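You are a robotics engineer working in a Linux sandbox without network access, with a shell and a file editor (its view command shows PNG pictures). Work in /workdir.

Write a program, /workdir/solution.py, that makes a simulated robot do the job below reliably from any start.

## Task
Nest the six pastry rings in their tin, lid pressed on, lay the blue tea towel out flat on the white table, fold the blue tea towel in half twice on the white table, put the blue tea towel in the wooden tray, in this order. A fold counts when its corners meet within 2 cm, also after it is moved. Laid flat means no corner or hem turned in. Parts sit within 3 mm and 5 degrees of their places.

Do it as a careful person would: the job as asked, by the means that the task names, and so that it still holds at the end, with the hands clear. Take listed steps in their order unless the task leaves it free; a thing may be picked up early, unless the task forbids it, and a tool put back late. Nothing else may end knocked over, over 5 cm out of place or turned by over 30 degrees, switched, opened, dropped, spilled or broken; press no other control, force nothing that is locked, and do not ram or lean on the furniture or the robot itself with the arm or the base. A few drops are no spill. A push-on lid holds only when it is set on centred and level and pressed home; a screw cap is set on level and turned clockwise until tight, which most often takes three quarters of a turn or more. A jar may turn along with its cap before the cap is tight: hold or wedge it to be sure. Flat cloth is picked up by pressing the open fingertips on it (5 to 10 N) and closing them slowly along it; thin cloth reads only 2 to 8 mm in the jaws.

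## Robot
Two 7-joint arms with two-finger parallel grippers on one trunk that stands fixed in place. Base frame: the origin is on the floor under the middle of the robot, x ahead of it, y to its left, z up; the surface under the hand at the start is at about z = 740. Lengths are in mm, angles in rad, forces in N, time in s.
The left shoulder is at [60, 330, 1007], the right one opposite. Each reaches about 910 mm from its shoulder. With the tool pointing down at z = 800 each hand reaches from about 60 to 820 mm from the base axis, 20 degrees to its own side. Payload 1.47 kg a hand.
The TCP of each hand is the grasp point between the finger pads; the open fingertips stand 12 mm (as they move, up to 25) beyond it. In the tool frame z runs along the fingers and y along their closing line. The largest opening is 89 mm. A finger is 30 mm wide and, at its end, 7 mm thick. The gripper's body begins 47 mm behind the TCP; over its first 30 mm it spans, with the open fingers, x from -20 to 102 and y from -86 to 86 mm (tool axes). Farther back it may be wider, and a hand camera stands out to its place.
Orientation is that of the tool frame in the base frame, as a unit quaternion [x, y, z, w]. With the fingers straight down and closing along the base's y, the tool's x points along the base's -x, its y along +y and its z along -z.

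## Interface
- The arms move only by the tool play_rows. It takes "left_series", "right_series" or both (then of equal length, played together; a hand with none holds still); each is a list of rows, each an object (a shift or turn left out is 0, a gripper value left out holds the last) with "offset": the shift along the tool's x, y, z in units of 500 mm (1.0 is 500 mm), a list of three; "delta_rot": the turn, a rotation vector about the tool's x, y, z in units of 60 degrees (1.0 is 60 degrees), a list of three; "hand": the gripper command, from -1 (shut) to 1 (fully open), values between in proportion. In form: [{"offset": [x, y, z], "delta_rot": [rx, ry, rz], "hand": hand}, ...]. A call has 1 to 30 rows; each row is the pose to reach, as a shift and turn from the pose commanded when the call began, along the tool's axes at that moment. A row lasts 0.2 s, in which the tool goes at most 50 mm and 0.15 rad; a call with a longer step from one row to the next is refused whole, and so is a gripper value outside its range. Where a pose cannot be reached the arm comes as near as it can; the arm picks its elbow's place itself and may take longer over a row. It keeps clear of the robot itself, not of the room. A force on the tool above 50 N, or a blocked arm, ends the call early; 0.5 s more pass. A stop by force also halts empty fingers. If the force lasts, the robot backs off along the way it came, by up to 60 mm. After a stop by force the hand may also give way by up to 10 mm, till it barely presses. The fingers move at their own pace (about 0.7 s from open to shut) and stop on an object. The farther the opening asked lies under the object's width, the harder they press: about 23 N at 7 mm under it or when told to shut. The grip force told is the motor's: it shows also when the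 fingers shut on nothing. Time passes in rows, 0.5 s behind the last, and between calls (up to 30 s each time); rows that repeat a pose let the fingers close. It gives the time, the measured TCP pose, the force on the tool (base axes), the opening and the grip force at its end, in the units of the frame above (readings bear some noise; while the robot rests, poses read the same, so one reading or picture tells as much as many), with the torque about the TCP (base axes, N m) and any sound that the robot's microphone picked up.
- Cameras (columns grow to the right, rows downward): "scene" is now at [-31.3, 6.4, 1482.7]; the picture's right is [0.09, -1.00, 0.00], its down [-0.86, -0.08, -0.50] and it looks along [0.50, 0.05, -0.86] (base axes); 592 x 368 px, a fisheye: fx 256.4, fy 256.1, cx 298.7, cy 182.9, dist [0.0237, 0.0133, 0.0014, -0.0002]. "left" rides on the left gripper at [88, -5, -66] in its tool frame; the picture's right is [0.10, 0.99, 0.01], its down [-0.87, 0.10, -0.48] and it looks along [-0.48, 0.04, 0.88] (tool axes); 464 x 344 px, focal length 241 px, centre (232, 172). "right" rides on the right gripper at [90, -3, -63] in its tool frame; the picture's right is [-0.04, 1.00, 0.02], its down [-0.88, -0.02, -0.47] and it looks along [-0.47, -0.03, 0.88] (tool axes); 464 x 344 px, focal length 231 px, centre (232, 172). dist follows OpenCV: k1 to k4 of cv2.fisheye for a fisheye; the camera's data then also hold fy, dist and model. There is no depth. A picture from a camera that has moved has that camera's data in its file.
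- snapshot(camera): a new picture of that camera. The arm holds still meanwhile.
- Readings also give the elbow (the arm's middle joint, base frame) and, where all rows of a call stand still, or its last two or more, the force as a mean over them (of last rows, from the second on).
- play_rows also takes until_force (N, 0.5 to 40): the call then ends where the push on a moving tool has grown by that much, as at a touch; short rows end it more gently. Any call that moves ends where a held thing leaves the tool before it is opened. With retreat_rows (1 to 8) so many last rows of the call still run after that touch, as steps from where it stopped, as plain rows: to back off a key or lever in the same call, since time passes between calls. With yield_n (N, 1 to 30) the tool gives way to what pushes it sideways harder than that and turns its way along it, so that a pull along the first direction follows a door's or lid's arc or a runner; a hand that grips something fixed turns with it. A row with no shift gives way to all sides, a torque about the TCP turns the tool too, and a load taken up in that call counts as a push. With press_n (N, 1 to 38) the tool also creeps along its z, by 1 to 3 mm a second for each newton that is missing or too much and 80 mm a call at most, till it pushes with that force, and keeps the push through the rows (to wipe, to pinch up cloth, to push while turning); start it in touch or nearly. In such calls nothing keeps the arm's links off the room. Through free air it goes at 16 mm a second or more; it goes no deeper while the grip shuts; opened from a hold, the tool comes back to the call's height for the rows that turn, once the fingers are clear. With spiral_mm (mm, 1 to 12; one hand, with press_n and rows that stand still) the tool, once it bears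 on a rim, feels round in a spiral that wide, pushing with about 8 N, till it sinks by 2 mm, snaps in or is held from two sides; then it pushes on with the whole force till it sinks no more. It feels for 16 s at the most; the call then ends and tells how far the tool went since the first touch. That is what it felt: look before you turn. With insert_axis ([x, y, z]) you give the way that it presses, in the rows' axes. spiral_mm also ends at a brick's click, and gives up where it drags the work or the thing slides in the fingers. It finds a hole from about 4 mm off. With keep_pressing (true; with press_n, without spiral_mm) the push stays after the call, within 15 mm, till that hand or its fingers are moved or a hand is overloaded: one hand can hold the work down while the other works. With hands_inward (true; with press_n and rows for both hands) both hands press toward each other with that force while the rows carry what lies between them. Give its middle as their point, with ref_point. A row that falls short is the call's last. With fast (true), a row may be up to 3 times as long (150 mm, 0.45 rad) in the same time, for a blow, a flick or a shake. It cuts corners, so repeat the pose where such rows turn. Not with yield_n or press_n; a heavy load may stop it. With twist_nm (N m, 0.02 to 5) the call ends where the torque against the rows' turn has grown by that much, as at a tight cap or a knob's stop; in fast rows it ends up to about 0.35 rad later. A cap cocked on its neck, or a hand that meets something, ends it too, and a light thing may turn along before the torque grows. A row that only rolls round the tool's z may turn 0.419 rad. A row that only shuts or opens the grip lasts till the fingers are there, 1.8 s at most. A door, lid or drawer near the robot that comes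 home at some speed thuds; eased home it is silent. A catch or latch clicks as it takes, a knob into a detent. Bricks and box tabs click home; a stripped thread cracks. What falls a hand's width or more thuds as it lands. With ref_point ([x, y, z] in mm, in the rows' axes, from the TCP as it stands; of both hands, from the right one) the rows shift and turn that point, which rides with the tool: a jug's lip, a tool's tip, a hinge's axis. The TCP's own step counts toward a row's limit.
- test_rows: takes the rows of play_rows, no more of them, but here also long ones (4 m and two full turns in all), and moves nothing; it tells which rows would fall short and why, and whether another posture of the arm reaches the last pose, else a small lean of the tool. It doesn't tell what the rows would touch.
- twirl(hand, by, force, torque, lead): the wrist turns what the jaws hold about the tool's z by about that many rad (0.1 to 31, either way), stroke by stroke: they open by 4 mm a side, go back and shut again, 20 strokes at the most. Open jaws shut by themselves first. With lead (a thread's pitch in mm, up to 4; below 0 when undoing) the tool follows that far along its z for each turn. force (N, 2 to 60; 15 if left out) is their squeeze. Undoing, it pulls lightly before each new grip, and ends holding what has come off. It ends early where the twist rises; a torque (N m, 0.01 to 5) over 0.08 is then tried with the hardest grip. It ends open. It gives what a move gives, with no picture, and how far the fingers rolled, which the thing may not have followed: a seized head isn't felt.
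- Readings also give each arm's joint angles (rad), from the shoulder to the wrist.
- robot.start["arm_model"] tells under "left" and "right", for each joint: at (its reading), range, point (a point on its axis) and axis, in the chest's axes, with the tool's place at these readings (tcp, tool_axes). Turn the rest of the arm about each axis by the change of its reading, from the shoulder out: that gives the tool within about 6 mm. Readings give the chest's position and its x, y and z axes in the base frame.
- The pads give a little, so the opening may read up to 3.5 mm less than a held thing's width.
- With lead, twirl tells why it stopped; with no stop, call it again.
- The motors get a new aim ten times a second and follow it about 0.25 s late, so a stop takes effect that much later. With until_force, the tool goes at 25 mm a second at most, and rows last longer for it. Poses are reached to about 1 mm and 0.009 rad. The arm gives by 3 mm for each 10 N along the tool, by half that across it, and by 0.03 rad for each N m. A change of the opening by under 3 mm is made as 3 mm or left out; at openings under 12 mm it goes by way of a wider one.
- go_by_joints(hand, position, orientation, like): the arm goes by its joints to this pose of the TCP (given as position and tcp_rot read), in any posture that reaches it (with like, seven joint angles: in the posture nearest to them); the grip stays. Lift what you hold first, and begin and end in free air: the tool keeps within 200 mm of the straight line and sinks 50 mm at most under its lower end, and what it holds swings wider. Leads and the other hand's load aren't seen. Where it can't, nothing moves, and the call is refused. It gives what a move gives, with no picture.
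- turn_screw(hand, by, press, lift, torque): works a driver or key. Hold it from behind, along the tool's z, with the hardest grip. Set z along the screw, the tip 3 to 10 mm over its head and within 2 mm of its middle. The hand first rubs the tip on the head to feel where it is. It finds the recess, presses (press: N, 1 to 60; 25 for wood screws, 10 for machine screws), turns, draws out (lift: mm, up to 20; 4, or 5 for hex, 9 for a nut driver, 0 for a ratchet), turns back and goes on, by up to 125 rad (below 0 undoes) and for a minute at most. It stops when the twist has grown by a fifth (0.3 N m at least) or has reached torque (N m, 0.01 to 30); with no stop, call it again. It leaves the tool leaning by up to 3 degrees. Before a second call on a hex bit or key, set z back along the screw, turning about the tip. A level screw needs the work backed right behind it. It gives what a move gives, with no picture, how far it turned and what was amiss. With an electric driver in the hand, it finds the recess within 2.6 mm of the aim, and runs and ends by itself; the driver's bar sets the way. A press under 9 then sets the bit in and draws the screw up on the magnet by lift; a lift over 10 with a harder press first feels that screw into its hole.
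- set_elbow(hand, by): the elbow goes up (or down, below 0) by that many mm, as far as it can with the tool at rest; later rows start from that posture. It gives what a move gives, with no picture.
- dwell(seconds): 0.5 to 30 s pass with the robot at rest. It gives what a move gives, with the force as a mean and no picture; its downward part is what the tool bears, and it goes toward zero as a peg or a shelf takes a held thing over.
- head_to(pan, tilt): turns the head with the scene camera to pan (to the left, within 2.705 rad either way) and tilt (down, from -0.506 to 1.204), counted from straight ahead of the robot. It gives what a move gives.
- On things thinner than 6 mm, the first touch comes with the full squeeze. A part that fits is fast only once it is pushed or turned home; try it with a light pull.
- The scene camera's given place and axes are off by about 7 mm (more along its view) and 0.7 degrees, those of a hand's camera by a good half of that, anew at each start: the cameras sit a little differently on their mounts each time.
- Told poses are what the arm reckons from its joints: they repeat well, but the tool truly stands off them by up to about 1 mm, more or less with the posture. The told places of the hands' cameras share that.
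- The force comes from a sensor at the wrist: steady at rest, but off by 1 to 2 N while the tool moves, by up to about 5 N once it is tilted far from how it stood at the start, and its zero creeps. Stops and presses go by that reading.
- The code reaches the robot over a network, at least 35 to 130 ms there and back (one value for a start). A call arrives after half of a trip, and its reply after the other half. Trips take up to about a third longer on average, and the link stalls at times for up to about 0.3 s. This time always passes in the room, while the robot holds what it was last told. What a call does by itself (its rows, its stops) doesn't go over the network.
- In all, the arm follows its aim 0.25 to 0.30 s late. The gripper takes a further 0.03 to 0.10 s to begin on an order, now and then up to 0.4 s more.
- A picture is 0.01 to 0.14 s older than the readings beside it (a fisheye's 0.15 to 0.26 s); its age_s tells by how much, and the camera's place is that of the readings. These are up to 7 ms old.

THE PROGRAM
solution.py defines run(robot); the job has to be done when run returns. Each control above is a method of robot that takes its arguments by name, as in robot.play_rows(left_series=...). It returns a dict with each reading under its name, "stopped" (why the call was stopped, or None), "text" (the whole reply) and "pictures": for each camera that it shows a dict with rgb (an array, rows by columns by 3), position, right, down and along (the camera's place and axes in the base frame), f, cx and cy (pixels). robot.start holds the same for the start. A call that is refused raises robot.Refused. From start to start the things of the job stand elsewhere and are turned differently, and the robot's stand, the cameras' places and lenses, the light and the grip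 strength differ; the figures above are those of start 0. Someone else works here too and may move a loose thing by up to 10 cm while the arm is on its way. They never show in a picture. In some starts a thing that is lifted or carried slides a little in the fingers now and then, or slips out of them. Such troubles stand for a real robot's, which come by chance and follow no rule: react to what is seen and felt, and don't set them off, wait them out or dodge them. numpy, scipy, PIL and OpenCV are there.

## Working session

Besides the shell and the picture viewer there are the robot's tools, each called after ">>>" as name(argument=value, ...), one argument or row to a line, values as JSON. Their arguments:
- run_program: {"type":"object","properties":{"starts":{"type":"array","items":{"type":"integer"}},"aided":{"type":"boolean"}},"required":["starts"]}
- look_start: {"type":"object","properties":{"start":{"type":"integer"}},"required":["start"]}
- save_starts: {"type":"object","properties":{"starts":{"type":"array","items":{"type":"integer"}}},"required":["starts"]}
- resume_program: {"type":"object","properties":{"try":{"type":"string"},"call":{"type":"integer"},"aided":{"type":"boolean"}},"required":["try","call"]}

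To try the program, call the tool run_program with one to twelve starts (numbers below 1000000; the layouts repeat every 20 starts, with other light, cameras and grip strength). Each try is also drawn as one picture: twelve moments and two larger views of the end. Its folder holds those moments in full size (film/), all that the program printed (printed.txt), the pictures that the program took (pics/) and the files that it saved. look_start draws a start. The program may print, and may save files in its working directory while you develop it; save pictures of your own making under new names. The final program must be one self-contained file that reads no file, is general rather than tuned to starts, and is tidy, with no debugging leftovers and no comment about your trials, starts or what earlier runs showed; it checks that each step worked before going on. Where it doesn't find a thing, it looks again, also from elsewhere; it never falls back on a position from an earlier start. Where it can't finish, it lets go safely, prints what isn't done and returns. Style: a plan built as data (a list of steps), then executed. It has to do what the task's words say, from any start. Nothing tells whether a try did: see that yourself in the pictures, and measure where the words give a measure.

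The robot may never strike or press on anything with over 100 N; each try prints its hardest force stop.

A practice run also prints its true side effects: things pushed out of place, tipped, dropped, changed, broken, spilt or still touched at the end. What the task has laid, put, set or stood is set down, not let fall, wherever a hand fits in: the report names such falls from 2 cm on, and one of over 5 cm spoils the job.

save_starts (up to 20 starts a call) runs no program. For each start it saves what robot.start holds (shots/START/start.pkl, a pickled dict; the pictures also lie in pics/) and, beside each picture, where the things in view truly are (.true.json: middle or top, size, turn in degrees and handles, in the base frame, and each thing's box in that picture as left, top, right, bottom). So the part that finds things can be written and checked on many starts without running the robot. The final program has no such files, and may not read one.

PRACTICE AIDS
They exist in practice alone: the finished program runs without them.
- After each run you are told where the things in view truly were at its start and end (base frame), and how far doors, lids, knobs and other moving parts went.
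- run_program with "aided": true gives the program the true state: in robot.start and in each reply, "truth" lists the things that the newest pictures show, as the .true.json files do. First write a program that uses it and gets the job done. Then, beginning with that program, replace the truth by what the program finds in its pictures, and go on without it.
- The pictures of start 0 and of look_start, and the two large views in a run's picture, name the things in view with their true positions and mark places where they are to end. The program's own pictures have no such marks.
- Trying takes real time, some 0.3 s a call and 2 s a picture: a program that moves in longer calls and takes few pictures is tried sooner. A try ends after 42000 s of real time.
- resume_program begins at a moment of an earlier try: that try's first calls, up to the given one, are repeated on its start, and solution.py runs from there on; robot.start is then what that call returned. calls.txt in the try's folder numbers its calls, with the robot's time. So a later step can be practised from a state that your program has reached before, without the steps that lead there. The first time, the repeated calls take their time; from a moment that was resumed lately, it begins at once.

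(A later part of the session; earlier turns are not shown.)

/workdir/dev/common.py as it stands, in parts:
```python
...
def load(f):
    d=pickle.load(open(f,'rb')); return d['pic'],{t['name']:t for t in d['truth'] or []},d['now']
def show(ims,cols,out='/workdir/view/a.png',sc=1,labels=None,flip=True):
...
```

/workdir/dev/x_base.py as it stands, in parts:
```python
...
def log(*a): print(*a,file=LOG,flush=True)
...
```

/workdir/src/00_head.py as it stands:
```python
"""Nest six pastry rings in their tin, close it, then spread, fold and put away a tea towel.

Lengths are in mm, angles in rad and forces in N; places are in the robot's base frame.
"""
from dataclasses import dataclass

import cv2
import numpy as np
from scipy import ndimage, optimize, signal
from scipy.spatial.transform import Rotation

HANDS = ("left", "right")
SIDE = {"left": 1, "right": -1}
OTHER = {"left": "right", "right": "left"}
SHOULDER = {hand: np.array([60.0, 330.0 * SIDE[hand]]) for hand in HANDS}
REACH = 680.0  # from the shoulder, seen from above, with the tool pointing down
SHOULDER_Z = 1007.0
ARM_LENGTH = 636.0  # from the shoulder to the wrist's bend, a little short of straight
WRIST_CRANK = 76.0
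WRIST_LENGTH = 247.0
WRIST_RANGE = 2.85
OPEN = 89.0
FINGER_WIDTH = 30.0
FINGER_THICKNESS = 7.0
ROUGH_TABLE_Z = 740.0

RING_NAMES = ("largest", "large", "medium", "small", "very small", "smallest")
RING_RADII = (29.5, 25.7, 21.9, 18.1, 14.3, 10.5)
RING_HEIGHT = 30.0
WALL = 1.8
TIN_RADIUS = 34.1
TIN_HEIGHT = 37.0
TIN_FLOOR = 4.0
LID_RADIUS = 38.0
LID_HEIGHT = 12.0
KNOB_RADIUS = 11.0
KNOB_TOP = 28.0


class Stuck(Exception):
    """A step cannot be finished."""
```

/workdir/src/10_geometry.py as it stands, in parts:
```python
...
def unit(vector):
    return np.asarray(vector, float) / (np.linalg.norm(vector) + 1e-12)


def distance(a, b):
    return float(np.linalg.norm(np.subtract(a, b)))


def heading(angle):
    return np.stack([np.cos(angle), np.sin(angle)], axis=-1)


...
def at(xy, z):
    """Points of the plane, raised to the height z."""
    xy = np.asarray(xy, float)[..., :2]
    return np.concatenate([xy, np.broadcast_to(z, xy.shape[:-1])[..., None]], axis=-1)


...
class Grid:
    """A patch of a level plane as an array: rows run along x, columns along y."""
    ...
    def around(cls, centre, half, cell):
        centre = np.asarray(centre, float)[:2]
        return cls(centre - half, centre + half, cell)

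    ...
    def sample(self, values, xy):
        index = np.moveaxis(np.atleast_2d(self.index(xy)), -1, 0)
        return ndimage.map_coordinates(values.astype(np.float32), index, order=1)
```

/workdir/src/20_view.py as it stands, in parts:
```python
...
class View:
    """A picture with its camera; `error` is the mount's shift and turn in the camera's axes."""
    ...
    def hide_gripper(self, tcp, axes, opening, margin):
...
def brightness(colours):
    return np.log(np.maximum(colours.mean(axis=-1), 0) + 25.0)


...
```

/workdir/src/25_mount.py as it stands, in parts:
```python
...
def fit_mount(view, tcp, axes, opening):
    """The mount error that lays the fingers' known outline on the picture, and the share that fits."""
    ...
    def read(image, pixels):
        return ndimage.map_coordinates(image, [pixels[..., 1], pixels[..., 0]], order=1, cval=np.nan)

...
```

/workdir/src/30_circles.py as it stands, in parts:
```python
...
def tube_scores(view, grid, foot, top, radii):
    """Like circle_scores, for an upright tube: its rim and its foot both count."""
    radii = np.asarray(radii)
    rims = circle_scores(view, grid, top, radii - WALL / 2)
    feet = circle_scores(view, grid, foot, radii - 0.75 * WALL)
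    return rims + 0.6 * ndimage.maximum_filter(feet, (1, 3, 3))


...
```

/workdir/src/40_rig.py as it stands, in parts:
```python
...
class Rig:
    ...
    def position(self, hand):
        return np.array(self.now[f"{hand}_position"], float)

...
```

```bash
cd /workdir && cat > dev/t3.py <<'EOF'
exec(open('/workdir/dev/common.py').read())
ims=[]
for f in sorted(glob.glob('runs/027_start*/snap_001_scene_park.pkl')):
    p,t,n=load(f); v=View(p); G=Grid((120,-800),(1100,700),4)
    im,seen=v.sample(at(G.xy,740)); w=np.median(im[70:160,120:300].reshape(-1,3),axis=0); ims.append(im/w*170)
show(ims,4)
EOF
python3 dev/t3.py; grep -h "REACH\|!" runs/027*/log.txt | cut -c1-150 | sort | uniq -c | head; grep -h "^\[\[" runs/027*/log.txt | cut -c1-150
```

```text
[[-0.04, -0.894, -0.365, 2.36, -0.279, 1.641, -1.866], [0.082, -0.935, -0.426, 2.354, -0.337, 1.67, -1.791]]
[[0.377, -1.059, -0.538, 2.335, -0.475, 1.775, -1.585], [0.312, -1.025, -0.517, 2.339, -0.443, 1.751, -1.625]]
[[0.37, -1.061, -0.536, 2.339, -0.473, 1.772, -1.587], [0.223, -0.988, -0.487, 2.344, -0.401, 1.714, -1.695]]
[[0.162, -0.962, -0.457, 2.349, -0.375, 1.695, -1.728], [0.304, -1.026, -0.511, 2.339, -0.442, 1.745, -1.632]]
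[[0.084, -0.935, -0.424, 2.353, -0.337, 1.674, -1.785], [0.25, -1.0, -0.494, 2.346, -0.414, 1.724, -1.672]]
[[0.134, -0.953, -0.445, 2.351, -0.361, 1.689, -1.752], [0.49, -1.126, -0.567, 2.327, -0.524, 1.829, -1.499]]
[[0.162, -0.962, -0.457, 2.351, -0.374, 1.696, -1.733], [0.553, -1.155, -0.583, 2.318, -0.55, 1.859, -1.454]]
[[0.377, -1.061, -0.532, 2.335, -0.475, 1.775, -1.578], [0.309, -1.025, -0.51, 2.34, -0.438, 1.745, -1.628]]
[[0.387, -1.068, -0.541, 2.335, -0.476, 1.778, -1.578], [0.532, -1.145, -0.574, 2.323, -0.543, 1.85, -1.463]]
[[0.152, -0.958, -0.454, 2.347, -0.37, 1.696, -1.738], [0.314, -1.031, -0.52, 2.34, -0.443, 1.745, -1.63]]
```

View /workdir/view/a.png

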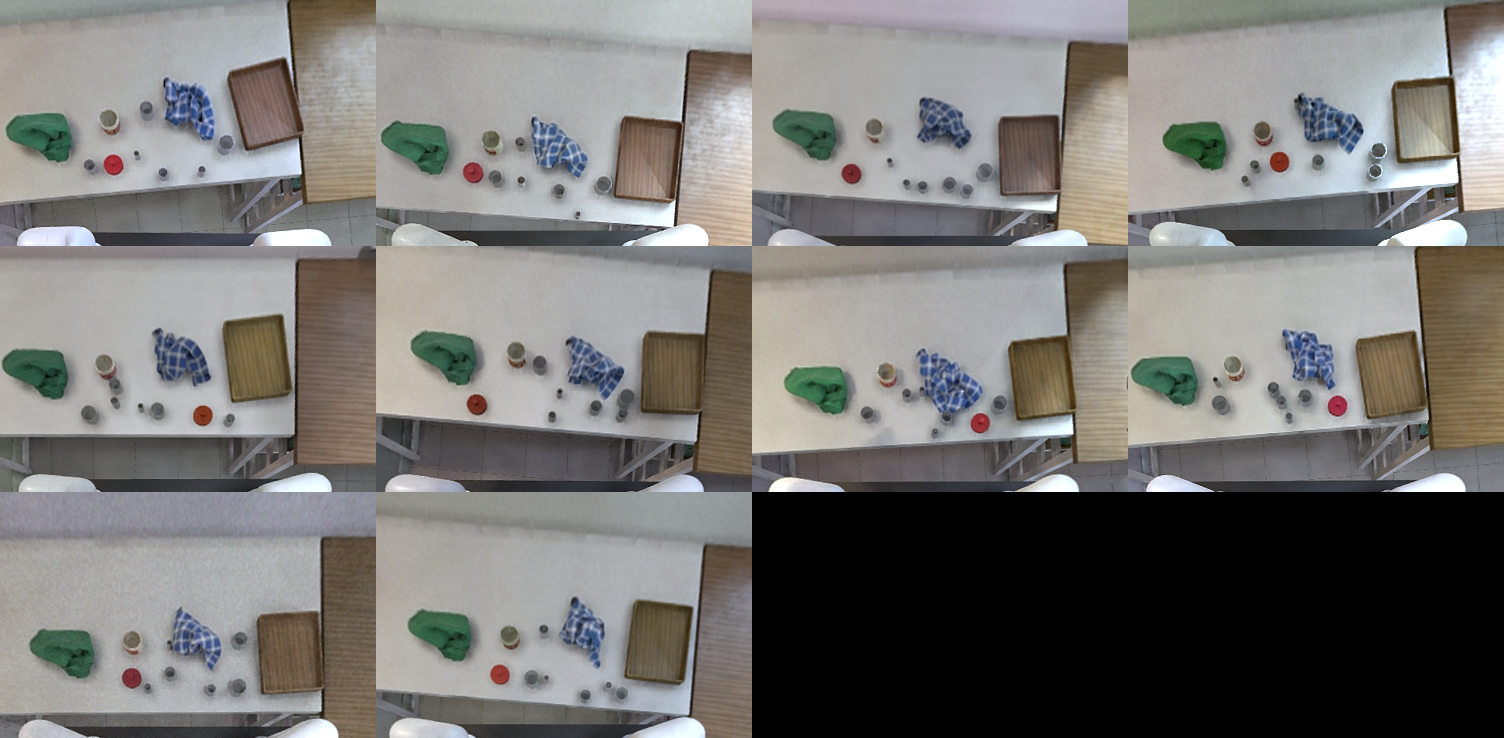

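```bash
cd /workdir && cat > src/32_scene.py <<'EOF'
# ---------------------------------------------------------------- the table and the tray


@dataclass
class Frame:
    """A place on the table with a direction; local coordinates run ahead and to the left."""
    origin: np.ndarray
    yaw: float

    @property
    def axes(self):
        return heading(self.yaw + np.array([0, np.pi / 2]))

    def place(self, local):
        return self.origin + np.asarray(local, float) @ self.axes

    def local(self, xy):
        return (np.asarray(xy, float)[..., :2] - self.origin) @ self.axes.T


def rectangle(size):
    """Corners about the origin, counter-clockwise from the near right one."""
    return np.array([(-1, -1), (1, -1), (1, 1), (-1, 1)]) * np.asarray(size) / 2


def tints(colours, white):
    """Redness and blueness against green, both zero for the table's own colour."""
    logs = np.log(np.maximum(colours, 0) / white + 0.08)
    return logs[..., 0] - logs[..., 1], logs[..., 2] - logs[..., 1]


def table_white(view):
    """The table's colour: that of the picture's bright, even parts."""
    light = ndimage.gaussian_filter(brightness(view.rgb), 1.5)
    even = (ndimage.maximum_filter(light, 15) - ndimage.minimum_filter(light, 15) < 0.1) & (view.usable > 0)
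    even &= light > np.percentile(light, 40)
    return np.median(view.rgb[even if even.sum() > 200 else light >= np.percentile(light, 90)], axis=0)


def largest_patch(mask):
    labels, count = ndimage.label(mask)
    return labels == 1 + np.bincount(labels.ravel())[1:].argmax() if count else mask


def find_front_edge(view, z):
    """The table's frame: its origin lies on the front edge, straight ahead of the robot."""
    depths, across = np.arange(170.0, 450.0, 2.0), np.arange(-260.0, 400.0, 6.0)
    best = (-np.inf, None)
    for yaw in np.radians(np.arange(-14, 14.1, 0.25)):
        colours, _ = view.sample(at(depths[:, None, None] * [1, 0] + across[:, None] * heading(yaw + np.pi / 2), z))
        rise = np.tanh(30 * ndimage.gaussian_filter1d(brightness(colours), 1.5, axis=0, order=1)).mean(axis=1)
        if rise.max() > best[0]:
            best = (rise.max(), Frame(np.array([depths[rise.argmax()], 0.0]), yaw))
    return best[1]


def find_tray(view, z, white, guesses):
    """The tray's frame, by laying its outline on the picture near the guesses, and how well it fits."""
    red, blue = tints(view.rgb, white)
    wood = (red - blue - brightness(view.rgb)).astype(np.float32)
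    corners = rectangle(TRAY_SIZE)
    sides = np.linspace(corners, np.roll(corners, -1, axis=0), 14)[1:-1].reshape(-1, 2)
    normals = np.tile([(0, -1), (1, 0), (0, 1), (-1, 0)], (12, 1))

    def fit(values, band):
        spin = np.exp(1j * values[:, 2:])
        points, outward = (np.stack([(part @ [1, 1j] * spin).real, (part @ [1, 1j] * spin).imag], axis=-1)
                           for part in (sides, normals))
        points = points + values[:, None, :2]
        height = z + TRAY_HEIGHT * (((points - view.position[:2]) * outward).sum(axis=-1) > 0)
        (inner, seen), (outer, _) = (view.sample(at(points + way * outward, height), wood) for way in (-band, band))
        return (np.tanh(2.5 * (inner - outer)) * seen).mean(axis=1)

    values = np.array([[*guess.origin, guess.yaw] for guess in guesses])
    steps = np.mgrid[-2:3, -2:3, -2:3].reshape(3, -1).T * [1, 1, 1 / 150]
    for band in (14.0, 8.0, 5.0, 3.0):
        values = (values[np.argsort(-fit(values, 1.7 * band))[:4], None] + 0.6 * band * steps).reshape(-1, 3)
    scores = fit(values, 4.0)
    return Frame(values[scores.argmax(), :2], values[scores.argmax(), 2]), float(scores.max())


EOF
sed -i 's/^KNOB_TOP = 28.0/KNOB_TOP = 28.0\nTRAY_SIZE = (300.0, 230.0)\nTRAY_HEIGHT = 30.0\nTRAY_FLOOR = 6.0\nTOWEL_LENGTH = 470.0\nTOWEL_WIDTH = 330.0/' src/00_head.py
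cat > dev/t4.py <<'EOF'
exec(open('/workdir/dev/common.py').read())
def cands(view,Z):
    below=view.position[:2]+unit(view.axes[2,:2])*110
    G=Grid.around(below,230,1.0); radii=RING_RADII
    S=tube_scores(view,G,Z,Z+30,radii); S=np.concatenate([S,tube_scores(view,G,Z+4,Z+37,[TIN_RADIUS])])
    col,seen=view.sample(at(G.xy,Z+15)); r,b=tints(cv2.GaussianBlur(col,(0,0),2),table_white(view))
    best=S.max(0); out=[]
    pk=(best==ndimage.maximum_filter(best,31))&(best>0.5)
    for i in np.argwhere(pk):
        k=S[:,i[0],i[1]].argmax(); m=np.linalg.norm(G.xy-G.place(i),axis=-1)<(radii+(34,))[k]
        out.append((G.place(i),k,best[tuple(i)],r[m].mean(),b[m].mean(),(b-r)[m].std()))
    return out
for d in sorted(glob.glob('runs/027_start*')):
    p,t,n=load(d+'/snap_001_scene_park.pkl'); v=View(p); T=t['white table']; Z=T['top'][2]; a=np.radians(T['yaw']+90); f=(np.array(T['top'][:2])@heading(a)-337.5)/np.cos(a)
    t0=time.time(); F=find_front_edge(v,Z); G=Grid((F.origin[0]+40,-300),(F.origin[0]+450,300),4); w=np.median(v.sample(at(G.xy,Z))[0].reshape(-1,3),axis=0)
    tr,sc=find_tray(v,Z,w,[Frame(F.place((dd,y)),F.yaw+q) for dd in range(140,540,20) for y in range(-800,200,20) for q in(-.3,-.15,0,.15,.3)])
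    print(d[-7:],'front err %.0f %.1f'%(F.origin[0]-f,np.degrees(F.yaw-a)),'tray',np.round(tr.origin-t['linen tray']['top'][:2]),'%.1f %.2f'%(np.degrees(tr.yaw)-90-t['linen tray']['yaw'],sc),'%.1fs'%(time.time()-t0))
    P=[np.array(t[k+' pastry ring']['centre'][:2]) if k+' pastry ring' in t else None for k in RING_NAMES]+[np.array(t['ring tin']['centre'][:2])]
    mount={}; hits=[[] for _ in P]; fp=[]; t0=time.time()
    L=[load(f)+(f,) for f in sorted(glob.glob(d+'/snap*survey.pkl'))]
    for p,t2,n,f in L:
        for j,k in enumerate(RING_NAMES):
            if k+' pastry ring' in t2: P[j]=np.array(t2[k+' pastry ring']['centre'][:2])
    for p,t2,n,f in L:
        h='left' if 'left' in f else 'right'; tcp=np.array(n[h+'_position']); ax=Rotation.from_quat(n[h+'_tcp_rot']).as_matrix()
        if h not in mount: mount[h],q=fit_mount(View(p),tcp,ax,n[h+'_gripper_width']); print('   mount %.2f'%q,end='')
        v=View(p,mount[h]); v.hide_gripper(tcp,ax,n[h+'_gripper_width'],1.5)
        for xy,k,s,r,b,sd in cands(v,Z):
            j=np.argmin([distance(xy,q) if q is not None else 999 for q in P])
            if distance(xy,P[j])<12: hits[j].append('%d:%.0f'%(k,s*10))
            elif s>0.62: fp.append((round(float(s),2),int(k),round(float(r),2),round(float(b),2),int(F.local(xy)[0])))
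    print(' %.0fs'%(time.time()-t0)); print('   ',' | '.join(' '.join(sorted(x,key=lambda s:-int(s[2:]))[:3]) for x in hits)); print('    FP',len(fp),sorted(fp)[::-1][:4])
EOF
python3 dev/t4.py
```

```text
start20 front err -16 -0.8 tray [ 7. -1.] -0.5 0.78 0.3sTraceback (most recent call last):
  File "/workdir/dev/t4.py", line 18, in <module>
    P=[np.array(t[k+' pastry ring']['centre'][:2]) if k+' pastry ring' in t else None for k in RING_NAMES]+[np.array(t['ring tin']['centre'][:2])]
                                                                                                                     ~^^^^^^^^^^^^
KeyError: 'ring tin'
```

```bash
cd /workdir && cat >> dev/common.py <<'EOF'
def alltruth(d):
    t={}
    for f in sorted(glob.glob(d+'/snap*.pkl'))[:13][::-1]: t.update(load(f)[1])
    return t
EOF
sed -i "s/v=View(p); T=t\['white table'\]/t=alltruth(d); v=View(p); T=t['white table']/" dev/t4.py; python3 dev/t4.py
```

```text
start20 front err -16 -0.8 tray [ 7. -1.] -0.5 0.78 0.3s
   mount 1.00   mount 1.00 3s
    0:11 0:11 0:9 | 1:12 1:11 1:11 | 2:12 2:10 2:10 | 3:12 3:12 3:10 | 4:13 4:9 4:9 | 5:12 5:12 5:11 | 6:15 6:11 6:11
    FP 23 [(1.1, 5, 0.98, 0.38, 105), (0.94, 6, 0.83, 0.31, 120), (0.94, 6, 0.8, 0.23, 104), (0.94, 6, 0.79, 0.24, 120)]
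start21 front err 5 -0.3 tray [19. -2.] 0.6 0.94 0.2s
   mount 1.00   mount 0.97 3s
    0:13 0:12 0:11 | 1:12 1:10 1:10 | 2:13 2:12 2:12 | 3:13 3:10 3:10 | 4:11 4:11 4:9 | 5:12 5:9 | 6:10 6:9 6:9
    FP 26 [(0.93, 6, 0.64, 0.07, 148), (0.9, 6, 0.66, 0.07, 131), (0.86, 6, 0.85, 0.15, 131), (0.86, 6, 0.79, 0.14, 147)]
start22 front err -16 -0.3 tray [-3.  1.] 0.9 0.76 0.2s
   mount 0.99   mount 0.99 3s
    0:11 0:10 0:10 | 1:11 1:10 1:10 | 2:13 2:11 2:9 | 3:13 3:11 3:10 | 4:12 5:9 4:9 | 5:11 5:10 5:10 | 6:11 6:10 6:9
    FP 18 [(1.11, 6, 0.72, 0.18, 97), (1.03, 6, 0.5, 0.06, 96), (1.02, 6, 0.69, 0.18, 112), (0.94, 3, -0.3, 0.31, 283)]
start23 front err 9 0.3 tray [ 27. -16.] 0.9 0.98 0.2s
   mount 1.00   mount 0.95 3s
    0:12 0:12 0:12 | 1:13 1:12 1:11 | 2:12 2:11 2:10 | 3:10 3:10 3:10 | 4:11 4:10 4:10 | 5:9 | 6:11 6:10 6:10
    FP 38 [(0.93, 4, -0.26, 0.32, 244), (0.87, 3, -0.15, 0.22, 168), (0.87, 3, -0.23, 0.28, 207), (0.86, 6, 0.66, -0.36, 133)]
start24 front err -16 0.0 tray [8. 2.] 0.2 0.92 0.2s
   mount 0.99   mount 0.97 3s
    0:13 0:11 0:11 | 1:13 1:13 1:11 | 2:12 2:12 2:11 | 3:11 3:11 3:10 | 4:13 4:12 5:12 | 5:13 5:13 5:12 | 6:14 6:12 6:12
    FP 30 [(0.97, 3, -0.24, 0.39, 220), (0.92, 6, 0.55, -0.09, 79), (0.9, 6, 0.52, -0.08, 96), (0.88, 6, 0.53, -0.11, 95)]
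start25 front err -25 -1.3 tray [-4. 10.] -0.0 0.84 0.2s
   mount 0.99   mount 1.00 3s
    0:12 0:10 0:10 | 1:12 1:11 1:11 | 2:12 2:12 2:11 | 3:12 3:11 3:11 | 4:13 4:11 4:10 | 5:14 5:12 5:12 | 6:14 6:11 6:11
    FP 15 [(1.17, 6, 0.69, -0.08, 79), (1.02, 6, 0.45, -0.13, 79), (0.94, 6, 0.57, -0.13, 96), (0.9, 5, 0.65, -0.18, 73)]
start26 front err -13 0.5 tray [-4. 11.] -0.7 0.72 0.2s
   mount 1.00   mount 0.94 3s
    0:13 0:12 0:10 | 2:13 1:13 1:12 | 2:14 2:11 2:10 | 3:12 3:12 3:12 | 4:11 4:11 | 5:10 5:10 5:9 | 6:14 6:12 6:12
    FP 17 [(0.87, 6, 0.6, 0.22, 88), (0.86, 6, 0.61, 0.25, 71), (0.81, 6, 0.66, 0.25, 71), (0.79, 5, -0.02, 0.06, 238)]
start27 front err -20 0.8 tray [5. 0.] -0.3 0.83 0.2s
   mount 0.99   mount 0.99 3s
    0:12 0:12 0:10 | 1:12 1:11 1:10 | 2:12 2:11 2:10 | 3:13 3:11 3:11 | 4:12 4:11 4:10 | 5:12 5:11 5:10 | 6:14 6:11 6:11
    FP 10 [(0.83, 6, 0.69, 0.08, 95), (0.82, 6, 0.63, 0.08, 113), (0.8, 5, -0.21, 0.4, 269), (0.78, 6, 0.67, 0.11, 112)]
start28 front err -8 0.2 tray [ 5. -6.] -0.7 0.73 0.2s
   mount 1.00   mount 0.96 3s
    0:12 0:11 0:10 | 1:11 1:10 1:10 | 2:13 2:13 2:12 | 3:13 3:10 3:10 | 4:13 4:12 4:11 | 5:12 5:11 5:10 | 6:13 6:11 6:11
    FP 14 [(1.11, 6, 0.73, 0.13, 145), (1.08, 6, 0.79, 0.14, 129), (0.95, 6, 0.6, 0.06, 129), (0.82, 3, -0.21, 0.44, 245)]
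start29 front err 1 0.2 tray [10.  9.] 0.1 0.91 0.2s
   mount 0.97   mount 0.86 3s
    0:14 0:13 0:12 | 1:13 1:11 1:10 | 2:13 2:10 2:6 | 3:11 3:11 3:10 | 4:14 4:10 4:9 | 5:12 5:10 5:10 | 6:13 6:10 6:10
    FP 21 [(0.9, 6, 0.63, -0.06, 88), (0.88, 6, 0.63, -0.03, 104), (0.85, 5, 0.65, 0.01, 85), (0.84, 6, 0.46, -0.08, 88)]
```

```bash
cd /workdir && ls && ls src dev && wc -l src/* && cat src/00_head.py src/10_geometry.py src/20_view.py
```

```text
__pycache__
dev
pics
runs
shots
solution.py
src
start0
view
dev:
base0.py
base1.py
common.py
geo.py
lay.py
mk.sh
mont.py
overview.py
par.py
pm.py
t1.py
t2.py
t3.py
t4.py
t_cal.py
t_cal2.py
t_coarse.py
t_mount.py
top.py
x1.py
x10.py
x11.py
x11h.py
x12.py
x13.py
x13h.py
x14.py
x15.py
x15h.py
x16.py
x17.py
x18.py
x19.py
x2.py
x3.py
x4.py
x5.py
x5h.py
x6.py
x7.py
x8.py
x9.py
x_base.py

src:
00_head.py
10_geometry.py
20_view.py
25_mount.py
30_circles.py
32_scene.py
35_arms.py
40_rig.py
   48 src/00_head.py
   80 src/10_geometry.py
   90 src/20_view.py
   67 src/25_mount.py
   58 src/30_circles.py
   81 src/32_scene.py
   48 src/35_arms.py
  101 src/40_rig.py
  573 total
"""Nest six pastry rings in their tin, close it, then spread, fold and put away a tea towel.

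Lengths are in mm, angles in rad and forces in N; places are in the robot's base frame.
"""
from dataclasses import dataclass

import cv2
import numpy as np
from scipy import ndimage, optimize, signal
from scipy.spatial.transform import Rotation

HANDS = ("left", "right")
SIDE = {"left": 1, "right": -1}
OTHER = {"left": "right", "right": "left"}
SHOULDER = {hand: np.array([60.0, 330.0 * SIDE[hand]]) for hand in HANDS}
REACH = 680.0  # from the shoulder, seen from above, with the tool pointing down
SHOULDER_Z = 1007.0
ARM_LENGTH = 636.0  # from the shoulder to the wrist's bend, a little short of straight
WRIST_CRANK = 76.0
WRIST_LENGTH = 247.0
WRIST_RANGE = 2.85
OPEN = 89.0
FINGER_WIDTH = 30.0
FINGER_THICKNESS = 7.0
ROUGH_TABLE_Z = 740.0

RING_NAMES = ("largest", "large", "medium", "small", "very small", "smallest")
RING_RADII = (29.5, 25.7, 21.9, 18.1, 14.3, 10.5)
RING_HEIGHT = 30.0
WALL = 1.8
TIN_RADIUS = 34.1
TIN_HEIGHT = 37.0
TIN_FLOOR = 4.0
LID_RADIUS = 38.0
LID_HEIGHT = 12.0
KNOB_RADIUS = 11.0
KNOB_TOP = 28.0
TRAY_SIZE = (300.0, 230.0)
TRAY_HEIGHT = 30.0
TRAY_FLOOR = 6.0
TOWEL_LENGTH = 470.0
TOWEL_WIDTH = 330.0


class Stuck(Exception):
    """A step cannot be finished."""


# ---------------------------------------------------------------- geometry


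def unit(vector):
    return np.asarray(vector, float) / (np.linalg.norm(vector) + 1e-12)


def distance(a, b):
    return float(np.linalg.norm(np.subtract(a, b)))


def heading(angle):
    return np.stack([np.cos(angle), np.sin(angle)], axis=-1)


def bearing(vector):
    return float(np.arctan2(vector[1], vector[0]))


def wrap(angle, period=2 * np.pi):
    return (angle + period / 2) % period - period / 2


def at(xy, z):
    """Points of the plane, raised to the height z."""
    xy = np.asarray(xy, float)[..., :2]
    return np.concatenate([xy, np.broadcast_to(z, xy.shape[:-1])[..., None]], axis=-1)


def turn(vector):
    return Rotation.from_rotvec(vector).as_matrix()


def turn_vector(matrix):
    return Rotation.from_matrix(matrix).as_rotvec()


def pose(xy, z, yaw, lean=(0.0, 0.0)):
    """A tool pose: fingers down, the camera behind them looking toward yaw, then swung by lean."""
    return np.array([xy[0], xy[1], z, yaw, lean[0], lean[1]], float)


def tool_axes(tool):
    return turn([tool[5], -tool[4], 0]) @ turn([0, 0, tool[3]]) @ np.diag([-1.0, 1.0, -1.0])


def shifted(tool, xy=(0.0, 0.0), z=0.0):
    return tool + pose(xy, z, 0.0)


def fingertip(opening):
    """How far the fingertips stand beyond the TCP: they swing on links of 55 mm."""
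    return float(np.sqrt(55.0 ** 2 - (opening / 2 - 9.0) ** 2) - 30.0)


class Grid:
    """A patch of a level plane as an array: rows run along x, columns along y."""

    def __init__(self, low, high, cell):
        self.low = np.asarray(low, float)[:2]
        self.cell = cell
        self.shape = tuple(np.round((np.asarray(high)[:2] - self.low) / cell).astype(int) + 1)
        self.xy = self.place(np.moveaxis(np.indices(self.shape), 0, -1))

    @classmethod
    def around(cls, centre, half, cell):
        centre = np.asarray(centre, float)[:2]
        return cls(centre - half, centre + half, cell)

    def place(self, index):
        return self.low + np.asarray(index) * self.cell

    def index(self, xy):
        return (np.asarray(xy)[..., :2] - self.low) / self.cell

    def sample(self, values, xy):
        index = np.moveaxis(np.atleast_2d(self.index(xy)), -1, 0)
        return ndimage.map_coordinates(values.astype(np.float32), index, order=1)


# ---------------------------------------------------------------- pictures


class View:
    """A picture with its camera; `error` is the mount's shift and turn in the camera's axes."""

    def __init__(self, picture, error=None):
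        self.picture = picture
        self.rgb = picture["rgb"].astype(np.float32)
        self.usable = np.ones(self.rgb.shape[:2], np.float32)
        self.correct(np.zeros(6) if error is None else error)

    def correct(self, error):
        told = np.array([self.picture[axis] for axis in ("right", "down", "along")], float)
        self.position = np.asarray(self.picture["position"], float) + error[:3] @ told
        self.axes = turn(error[3:]) @ told

    def project(self, points):
        picture = self.picture
        x, y, z = np.moveaxis((points - self.position) @ self.axes.T, -1, 0)
        if picture.get("model") == "fisheye":
            off_axis = np.hypot(x, y) + 1e-9
            angle = np.arctan2(off_axis, z)
            scale = angle * np.polyval([*picture["dist"][::-1], 1.0], angle ** 2) / off_axis
        else:
            scale = 1.0 / np.maximum(z, 1.0)
        return np.stack([picture["cx"] + picture["f"] * scale * x,
                         picture["cy"] + picture.get("fy", picture["f"]) * scale * y], axis=-1)

    def rays(self, pixels):
        picture = self.picture
        focal = [picture["f"], picture.get("fy", picture["f"])]
        flat = (np.asarray(pixels, float) - [picture["cx"], picture["cy"]]) / focal
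        if picture.get("model") == "fisheye":
            angle = bent = np.linalg.norm(flat, axis=-1, keepdims=True) + 1e-9
            for _ in range(6):
                angle = bent / np.polyval([*picture["dist"][::-1], 1.0], angle ** 2)
            flat = flat * np.tan(np.minimum(angle, 1.5)) / bent
        rays = at(flat, 1.0) @ self.axes
        return rays / np.linalg.norm(rays, axis=-1, keepdims=True)

    def on_plane(self, pixels, z):
        rays = self.rays(pixels)
        return self.position[:2] + rays[..., :2] * (z - self.position[2]) / rays[..., 2:]

    def sample(self, points, image=None):
        """Colours at a two-dimensional array of points, and which of them are in plain view."""
        pixels = self.project(points).astype(np.float32)
        values = cv2.remap(self.rgb if image is None else image, pixels, None, cv2.INTER_CUBIC,
                           borderMode=cv2.BORDER_REPLICATE)
        return values, cv2.remap(self.usable, pixels, None, cv2.INTER_LINEAR) > 0.99

    def hide_gripper(self, tcp, axes, opening, margin):
        inner, tip = opening / 2, fingertip(opening)
        boxes = [((-15, 15), (inner, inner + 8), (-40, tip)),
                 ((-16, 16), (inner, inner + 13), (-40, tip - 11)),
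                 ((-20, 20), (inner, inner + 36), (-70, tip - 50)),
                 ((-20, 22), (0, 86), (-70, -44))]
        for xs, ys, zs in boxes:
            spans = [(low - margin, high + margin) for low, high in (xs, ys, zs)]
            corners = np.stack(np.meshgrid(*spans), axis=-1).reshape(-1, 3)
            for side in (1, -1):
                pixels = self.project(tcp + (corners * [1, side, 1]) @ axes.T)
                cv2.fillConvexPoly(self.usable, cv2.convexHull(pixels.astype(np.int32)), 0)


def brightness(colours):
    return np.log(np.maximum(colours.mean(axis=-1), 0) + 25.0)


def circle_scores(view, grid, z, radii):
    """For each radius, a map of how well the picture's edges follow a level circle there."""
    colours, seen = view.sample(at(grid.xy, z))
    pixel = (view.position[2] - z) / view.picture["f"]
    light = ndimage.gaussian_filter(brightness(colours), 0.6 * pixel / grid.cell)
    along_x, along_y = np.gradient(light)
    slope = along_x + 1j * along_y
    grain = 2.5 * np.median(np.abs(slope[seen])) if seen.any() else 1.0
    edges = (slope ** 2 / (np.abs(slope) ** 2 + grain ** 2 + 1e-9) * seen).astype(np.complex64)
    half = int(max(radii) / grid.cell) + 6
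    span = np.arange(-half, half + 1) * grid.cell
    offset = span[:, None] + 1j * span[None, :]
    scores = []
    for radius in radii:
        weight = np.exp(-0.5 * ((np.abs(offset) - radius) / np.hypot(0.5, 0.6 * pixel)) ** 2)
        kernel = (weight / weight.sum() * np.exp(-2j * np.angle(offset))).astype(np.complex64)
        scores.append(signal.fftconvolve(edges, kernel, mode="same").real)
    return np.array(scores)
```

```bash
cd /workdir && cat src/25_mount.py src/30_circles.py src/32_scene.py
```

```text
# ---------------------------------------------------------------- how the hand cameras sit

# A finger's outline as its camera sees it: two ends of each edge and the way out of the finger,
# in tool axes, counted from the middle of the pad's tip.
FINGER_OUTLINE = (
    ((15.6, 3.0, -0.5), (15.6, 6.0, -0.5), (1, 0, 1)),
    ((10.0, 0.0, 0.1), (-10.0, 0.0, 0.1), (0, -1, 1)),
    ((-14.15, 0.0, -5.0), (-14.15, 0.0, -30.0), (-1, -1, 0)),
    ((15.9, 7.0, -3.0), (15.9, 7.0, -11.0), (1, 1, 0)),
    ((8.1, 13.75, -20.0), (8.1, 13.75, -35.0), (1, 1, 0)),
)
MOUNT_SPREAD = np.array([2.5, 2.5, 7.0, 0.005, 0.005, 0.005])


def finger_outline(opening):
    """Points on both fingers' outlines, and for each a point along the edge and one outside."""
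    triples = []
    for side in (1, -1):
        for start, end, outward in FINGER_OUTLINE:
            along = unit(np.subtract(end, start))
            for point in np.linspace(start, end, 8) + [0, opening / 2, fingertip(opening)]:
                triples.append(np.array([point, point + along, point + outward]) * [1, side, 1])
    return np.array(triples)


def outline_in_picture(view, outline):
    pixels, along, outside = np.moveaxis(view.project(outline), 1, 0)
    normals = (along - pixels)[:, ::-1] * [1, -1]
    normals /= np.linalg.norm(normals, axis=1, keepdims=True)
    return pixels, normals * np.sign(((outside - pixels) * normals).sum(axis=1, keepdims=True))


def fit_mount(view, tcp, axes, opening):
    """The mount error that lays the fingers' known outline on the picture, and the share that fits."""
    outline = tcp + finger_outline(opening) @ axes.T
    grey = view.rgb.mean(axis=-1)

    def read(image, pixels):
        return ndimage.map_coordinates(image, [pixels[..., 1], pixels[..., 0]], order=1, cval=np.nan)

    def contrast(error):
        view.correct(error)
        pixels, normals = outline_in_picture(view, outline)
        return np.nansum(np.tanh(2 * (read(light, pixels + 2.5 * normals) - read(light, pixels - 2.5 * normals))))

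    light = ndimage.gaussian_filter(brightness(view.rgb), 1.5)
    shifts = np.mgrid[-10:11:1.5, -10:11:1.5, -21:22:3.5].reshape(3, -1).T
    error = max((np.r_[shift, 0, 0, 0] for shift in shifts), key=contrast)
    for reach in (4.0, 3.0, 3.0):
        view.correct(error)
        pixels, normals = outline_in_picture(view, outline)
        steps = np.linspace(-reach, reach, 41)
        rise = np.gradient(read(grey, pixels[:, None] + normals[:, None] * steps[:, None]), axis=1)
        seen = np.isfinite(rise).all(axis=1)
        weight = np.maximum(np.nan_to_num(rise), 0) ** 2 + 1e-9
        edges = pixels + normals * ((weight @ steps) / weight.sum(axis=1))[:, None]

        def misfit(values):
            view.correct(values)
            gaps = ((view.project(outline[:, 0]) - edges) * normals).sum(axis=1)
            return np.r_[gaps[seen], 0.5 * values / MOUNT_SPREAD]

        fit = optimize.least_squares(misfit, error, x_scale=MOUNT_SPREAD, loss="soft_l1", f_scale=0.7)
        error = fit.x
    return error, float(np.mean(np.abs(fit.fun[:-6]) < 0.8))


# ---------------------------------------------------------------- round things in pictures


@dataclass
class Rim:
    """The top edge of a ring or of the tin, as one picture shows it."""
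    centre: np.ndarray
    radius: float
    score: float


def tube_scores(view, grid, foot, top, radii):
    """Like circle_scores, for an upright tube: its rim and its foot both count."""
    radii = np.asarray(radii)
    rims = circle_scores(view, grid, top, radii - WALL / 2)
    feet = circle_scores(view, grid, foot, radii - 0.75 * WALL)
    return rims + 0.6 * ndimage.maximum_filter(feet, (1, 3, 3))


def radial_edges(view, centre, z, radius):
    """Edge strength across a circle: one row for each direction, one column for each offset."""
    directions = heading(np.linspace(0, 2 * np.pi, 144, endpoint=False))
    offsets = np.linspace(-5, 5, 101)
    points = centre + directions[:, None] * (radius + offsets)[None, :, None]
    colours, seen = view.sample(at(points, z))
    slope = ndimage.gaussian_filter(np.log(np.maximum(colours, 0) + 25), (1.5, 2.5, 0),
                                    order=(0, 1, 0), mode=("wrap", "nearest", "nearest"))
    strength = np.linalg.norm(slope, axis=-1)
    strength /= strength.max(axis=1, keepdims=True) + 3 * np.median(strength) + 1e-9
    return directions, offsets, strength ** 0.7 * seen.all(axis=1, keepdims=True)


def sharpen_rim(view, centre, z, radius, free_radius=False, wall=WALL):
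    """Centre and outer radius of a rim, to a fraction of a pixel."""
    directions, offsets, strength = radial_edges(view, centre, z, radius)
    rows = np.arange(len(directions))

    def cost(change):
        outer = directions @ change[:2] + (change[2] if free_radius else 0.0)
        columns = [np.interp(edge, offsets, np.arange(len(offsets))) for edge in (outer, outer - wall)]
        return -sum(ndimage.map_coordinates(strength, [rows, c], order=1).mean() for c in columns)

    simplex = np.vstack([np.zeros(3), 0.6 * np.eye(3)])
    change = optimize.minimize(cost, np.zeros(3), method="Nelder-Mead",
                               options={"initial_simplex": simplex, "xatol": 0.02}).x
    return centre + change[:2], radius + (change[2] if free_radius else 0.0)


def find_tube(view, near, search, foot, top, radii, free_radius=False):
    """The clearest upright tube with one of these radii within `search` of a place."""
    grid = Grid.around(near, search + max(radii) + 6, 0.5)
    scores = tube_scores(view, grid, foot, top, radii)
    scores[:, np.linalg.norm(grid.xy - near, axis=-1) > search] = 0
    size, *index = np.unravel_index(scores.argmax(), scores.shape)
    centre, radius = sharpen_rim(view, grid.place(index), top, radii[size], free_radius)
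    return Rim(centre, radius, float(scores.max()))


# ---------------------------------------------------------------- the table and the tray


@dataclass
class Frame:
    """A place on the table with a direction; local coordinates run ahead and to the left."""
    origin: np.ndarray
    yaw: float

    @property
    def axes(self):
        return heading(self.yaw + np.array([0, np.pi / 2]))

    def place(self, local):
        return self.origin + np.asarray(local, float) @ self.axes

    def local(self, xy):
        return (np.asarray(xy, float)[..., :2] - self.origin) @ self.axes.T


def rectangle(size):
    """Corners about the origin, counter-clockwise from the near right one."""
    return np.array([(-1, -1), (1, -1), (1, 1), (-1, 1)]) * np.asarray(size) / 2


def tints(colours, white):
    """Redness and blueness against green, both zero for the table's own colour."""
    logs = np.log(np.maximum(colours, 0) / white + 0.08)
    return logs[..., 0] - logs[..., 1], logs[..., 2] - logs[..., 1]


def table_white(view):
    """The table's colour: that of the picture's bright, even parts."""
    light = ndimage.gaussian_filter(brightness(view.rgb), 1.5)
    even = (ndimage.maximum_filter(light, 15) - ndimage.minimum_filter(light, 15) < 0.1) & (view.usable > 0)
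    even &= light > np.percentile(light, 40)
    return np.median(view.rgb[even if even.sum() > 200 else light >= np.percentile(light, 90)], axis=0)


def largest_patch(mask):
    labels, count = ndimage.label(mask)
    return labels == 1 + np.bincount(labels.ravel())[1:].argmax() if count else mask


def find_front_edge(view, z):
    """The table's frame: its origin lies on the front edge, straight ahead of the robot."""
    depths, across = np.arange(170.0, 450.0, 2.0), np.arange(-260.0, 400.0, 6.0)
    best = (-np.inf, None)
    for yaw in np.radians(np.arange(-14, 14.1, 0.25)):
        colours, _ = view.sample(at(depths[:, None, None] * [1, 0] + across[:, None] * heading(yaw + np.pi / 2), z))
        rise = np.tanh(30 * ndimage.gaussian_filter1d(brightness(colours), 1.5, axis=0, order=1)).mean(axis=1)
        if rise.max() > best[0]:
            best = (rise.max(), Frame(np.array([depths[rise.argmax()], 0.0]), yaw))
    return best[1]


def find_tray(view, z, white, guesses):
    """The tray's frame, by laying its outline on the picture near the guesses, and how well it fits."""
    red, blue = tints(view.rgb, white)
    wood = (red - blue - brightness(view.rgb)).astype(np.float32)
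    corners = rectangle(TRAY_SIZE)
    sides = np.linspace(corners, np.roll(corners, -1, axis=0), 14)[1:-1].reshape(-1, 2)
    normals = np.tile([(0, -1), (1, 0), (0, 1), (-1, 0)], (12, 1))

    def fit(values, band):
        spin = np.exp(1j * values[:, 2:])
        points, outward = (np.stack([(part @ [1, 1j] * spin).real, (part @ [1, 1j] * spin).imag], axis=-1)
                           for part in (sides, normals))
        points = points + values[:, None, :2]
        height = z + TRAY_HEIGHT * (((points - view.position[:2]) * outward).sum(axis=-1) > 0)
        (inner, seen), (outer, _) = (view.sample(at(points + way * outward, height), wood) for way in (-band, band))
        return (np.tanh(2.5 * (inner - outer)) * seen).mean(axis=1)

    values = np.array([[*guess.origin, guess.yaw] for guess in guesses])
    steps = np.mgrid[-2:3, -2:3, -2:3].reshape(3, -1).T * [1, 1, 1 / 150]
    for band in (14.0, 8.0, 5.0, 3.0):
        values = (values[np.argsort(-fit(values, 1.7 * band))[:4], None] + 0.6 * band * steps).reshape(-1, 3)
    scores = fit(values, 4.0)
    return Frame(values[scores.argmax(), :2], values[scores.argmax(), 2]), float(scores.max())
```

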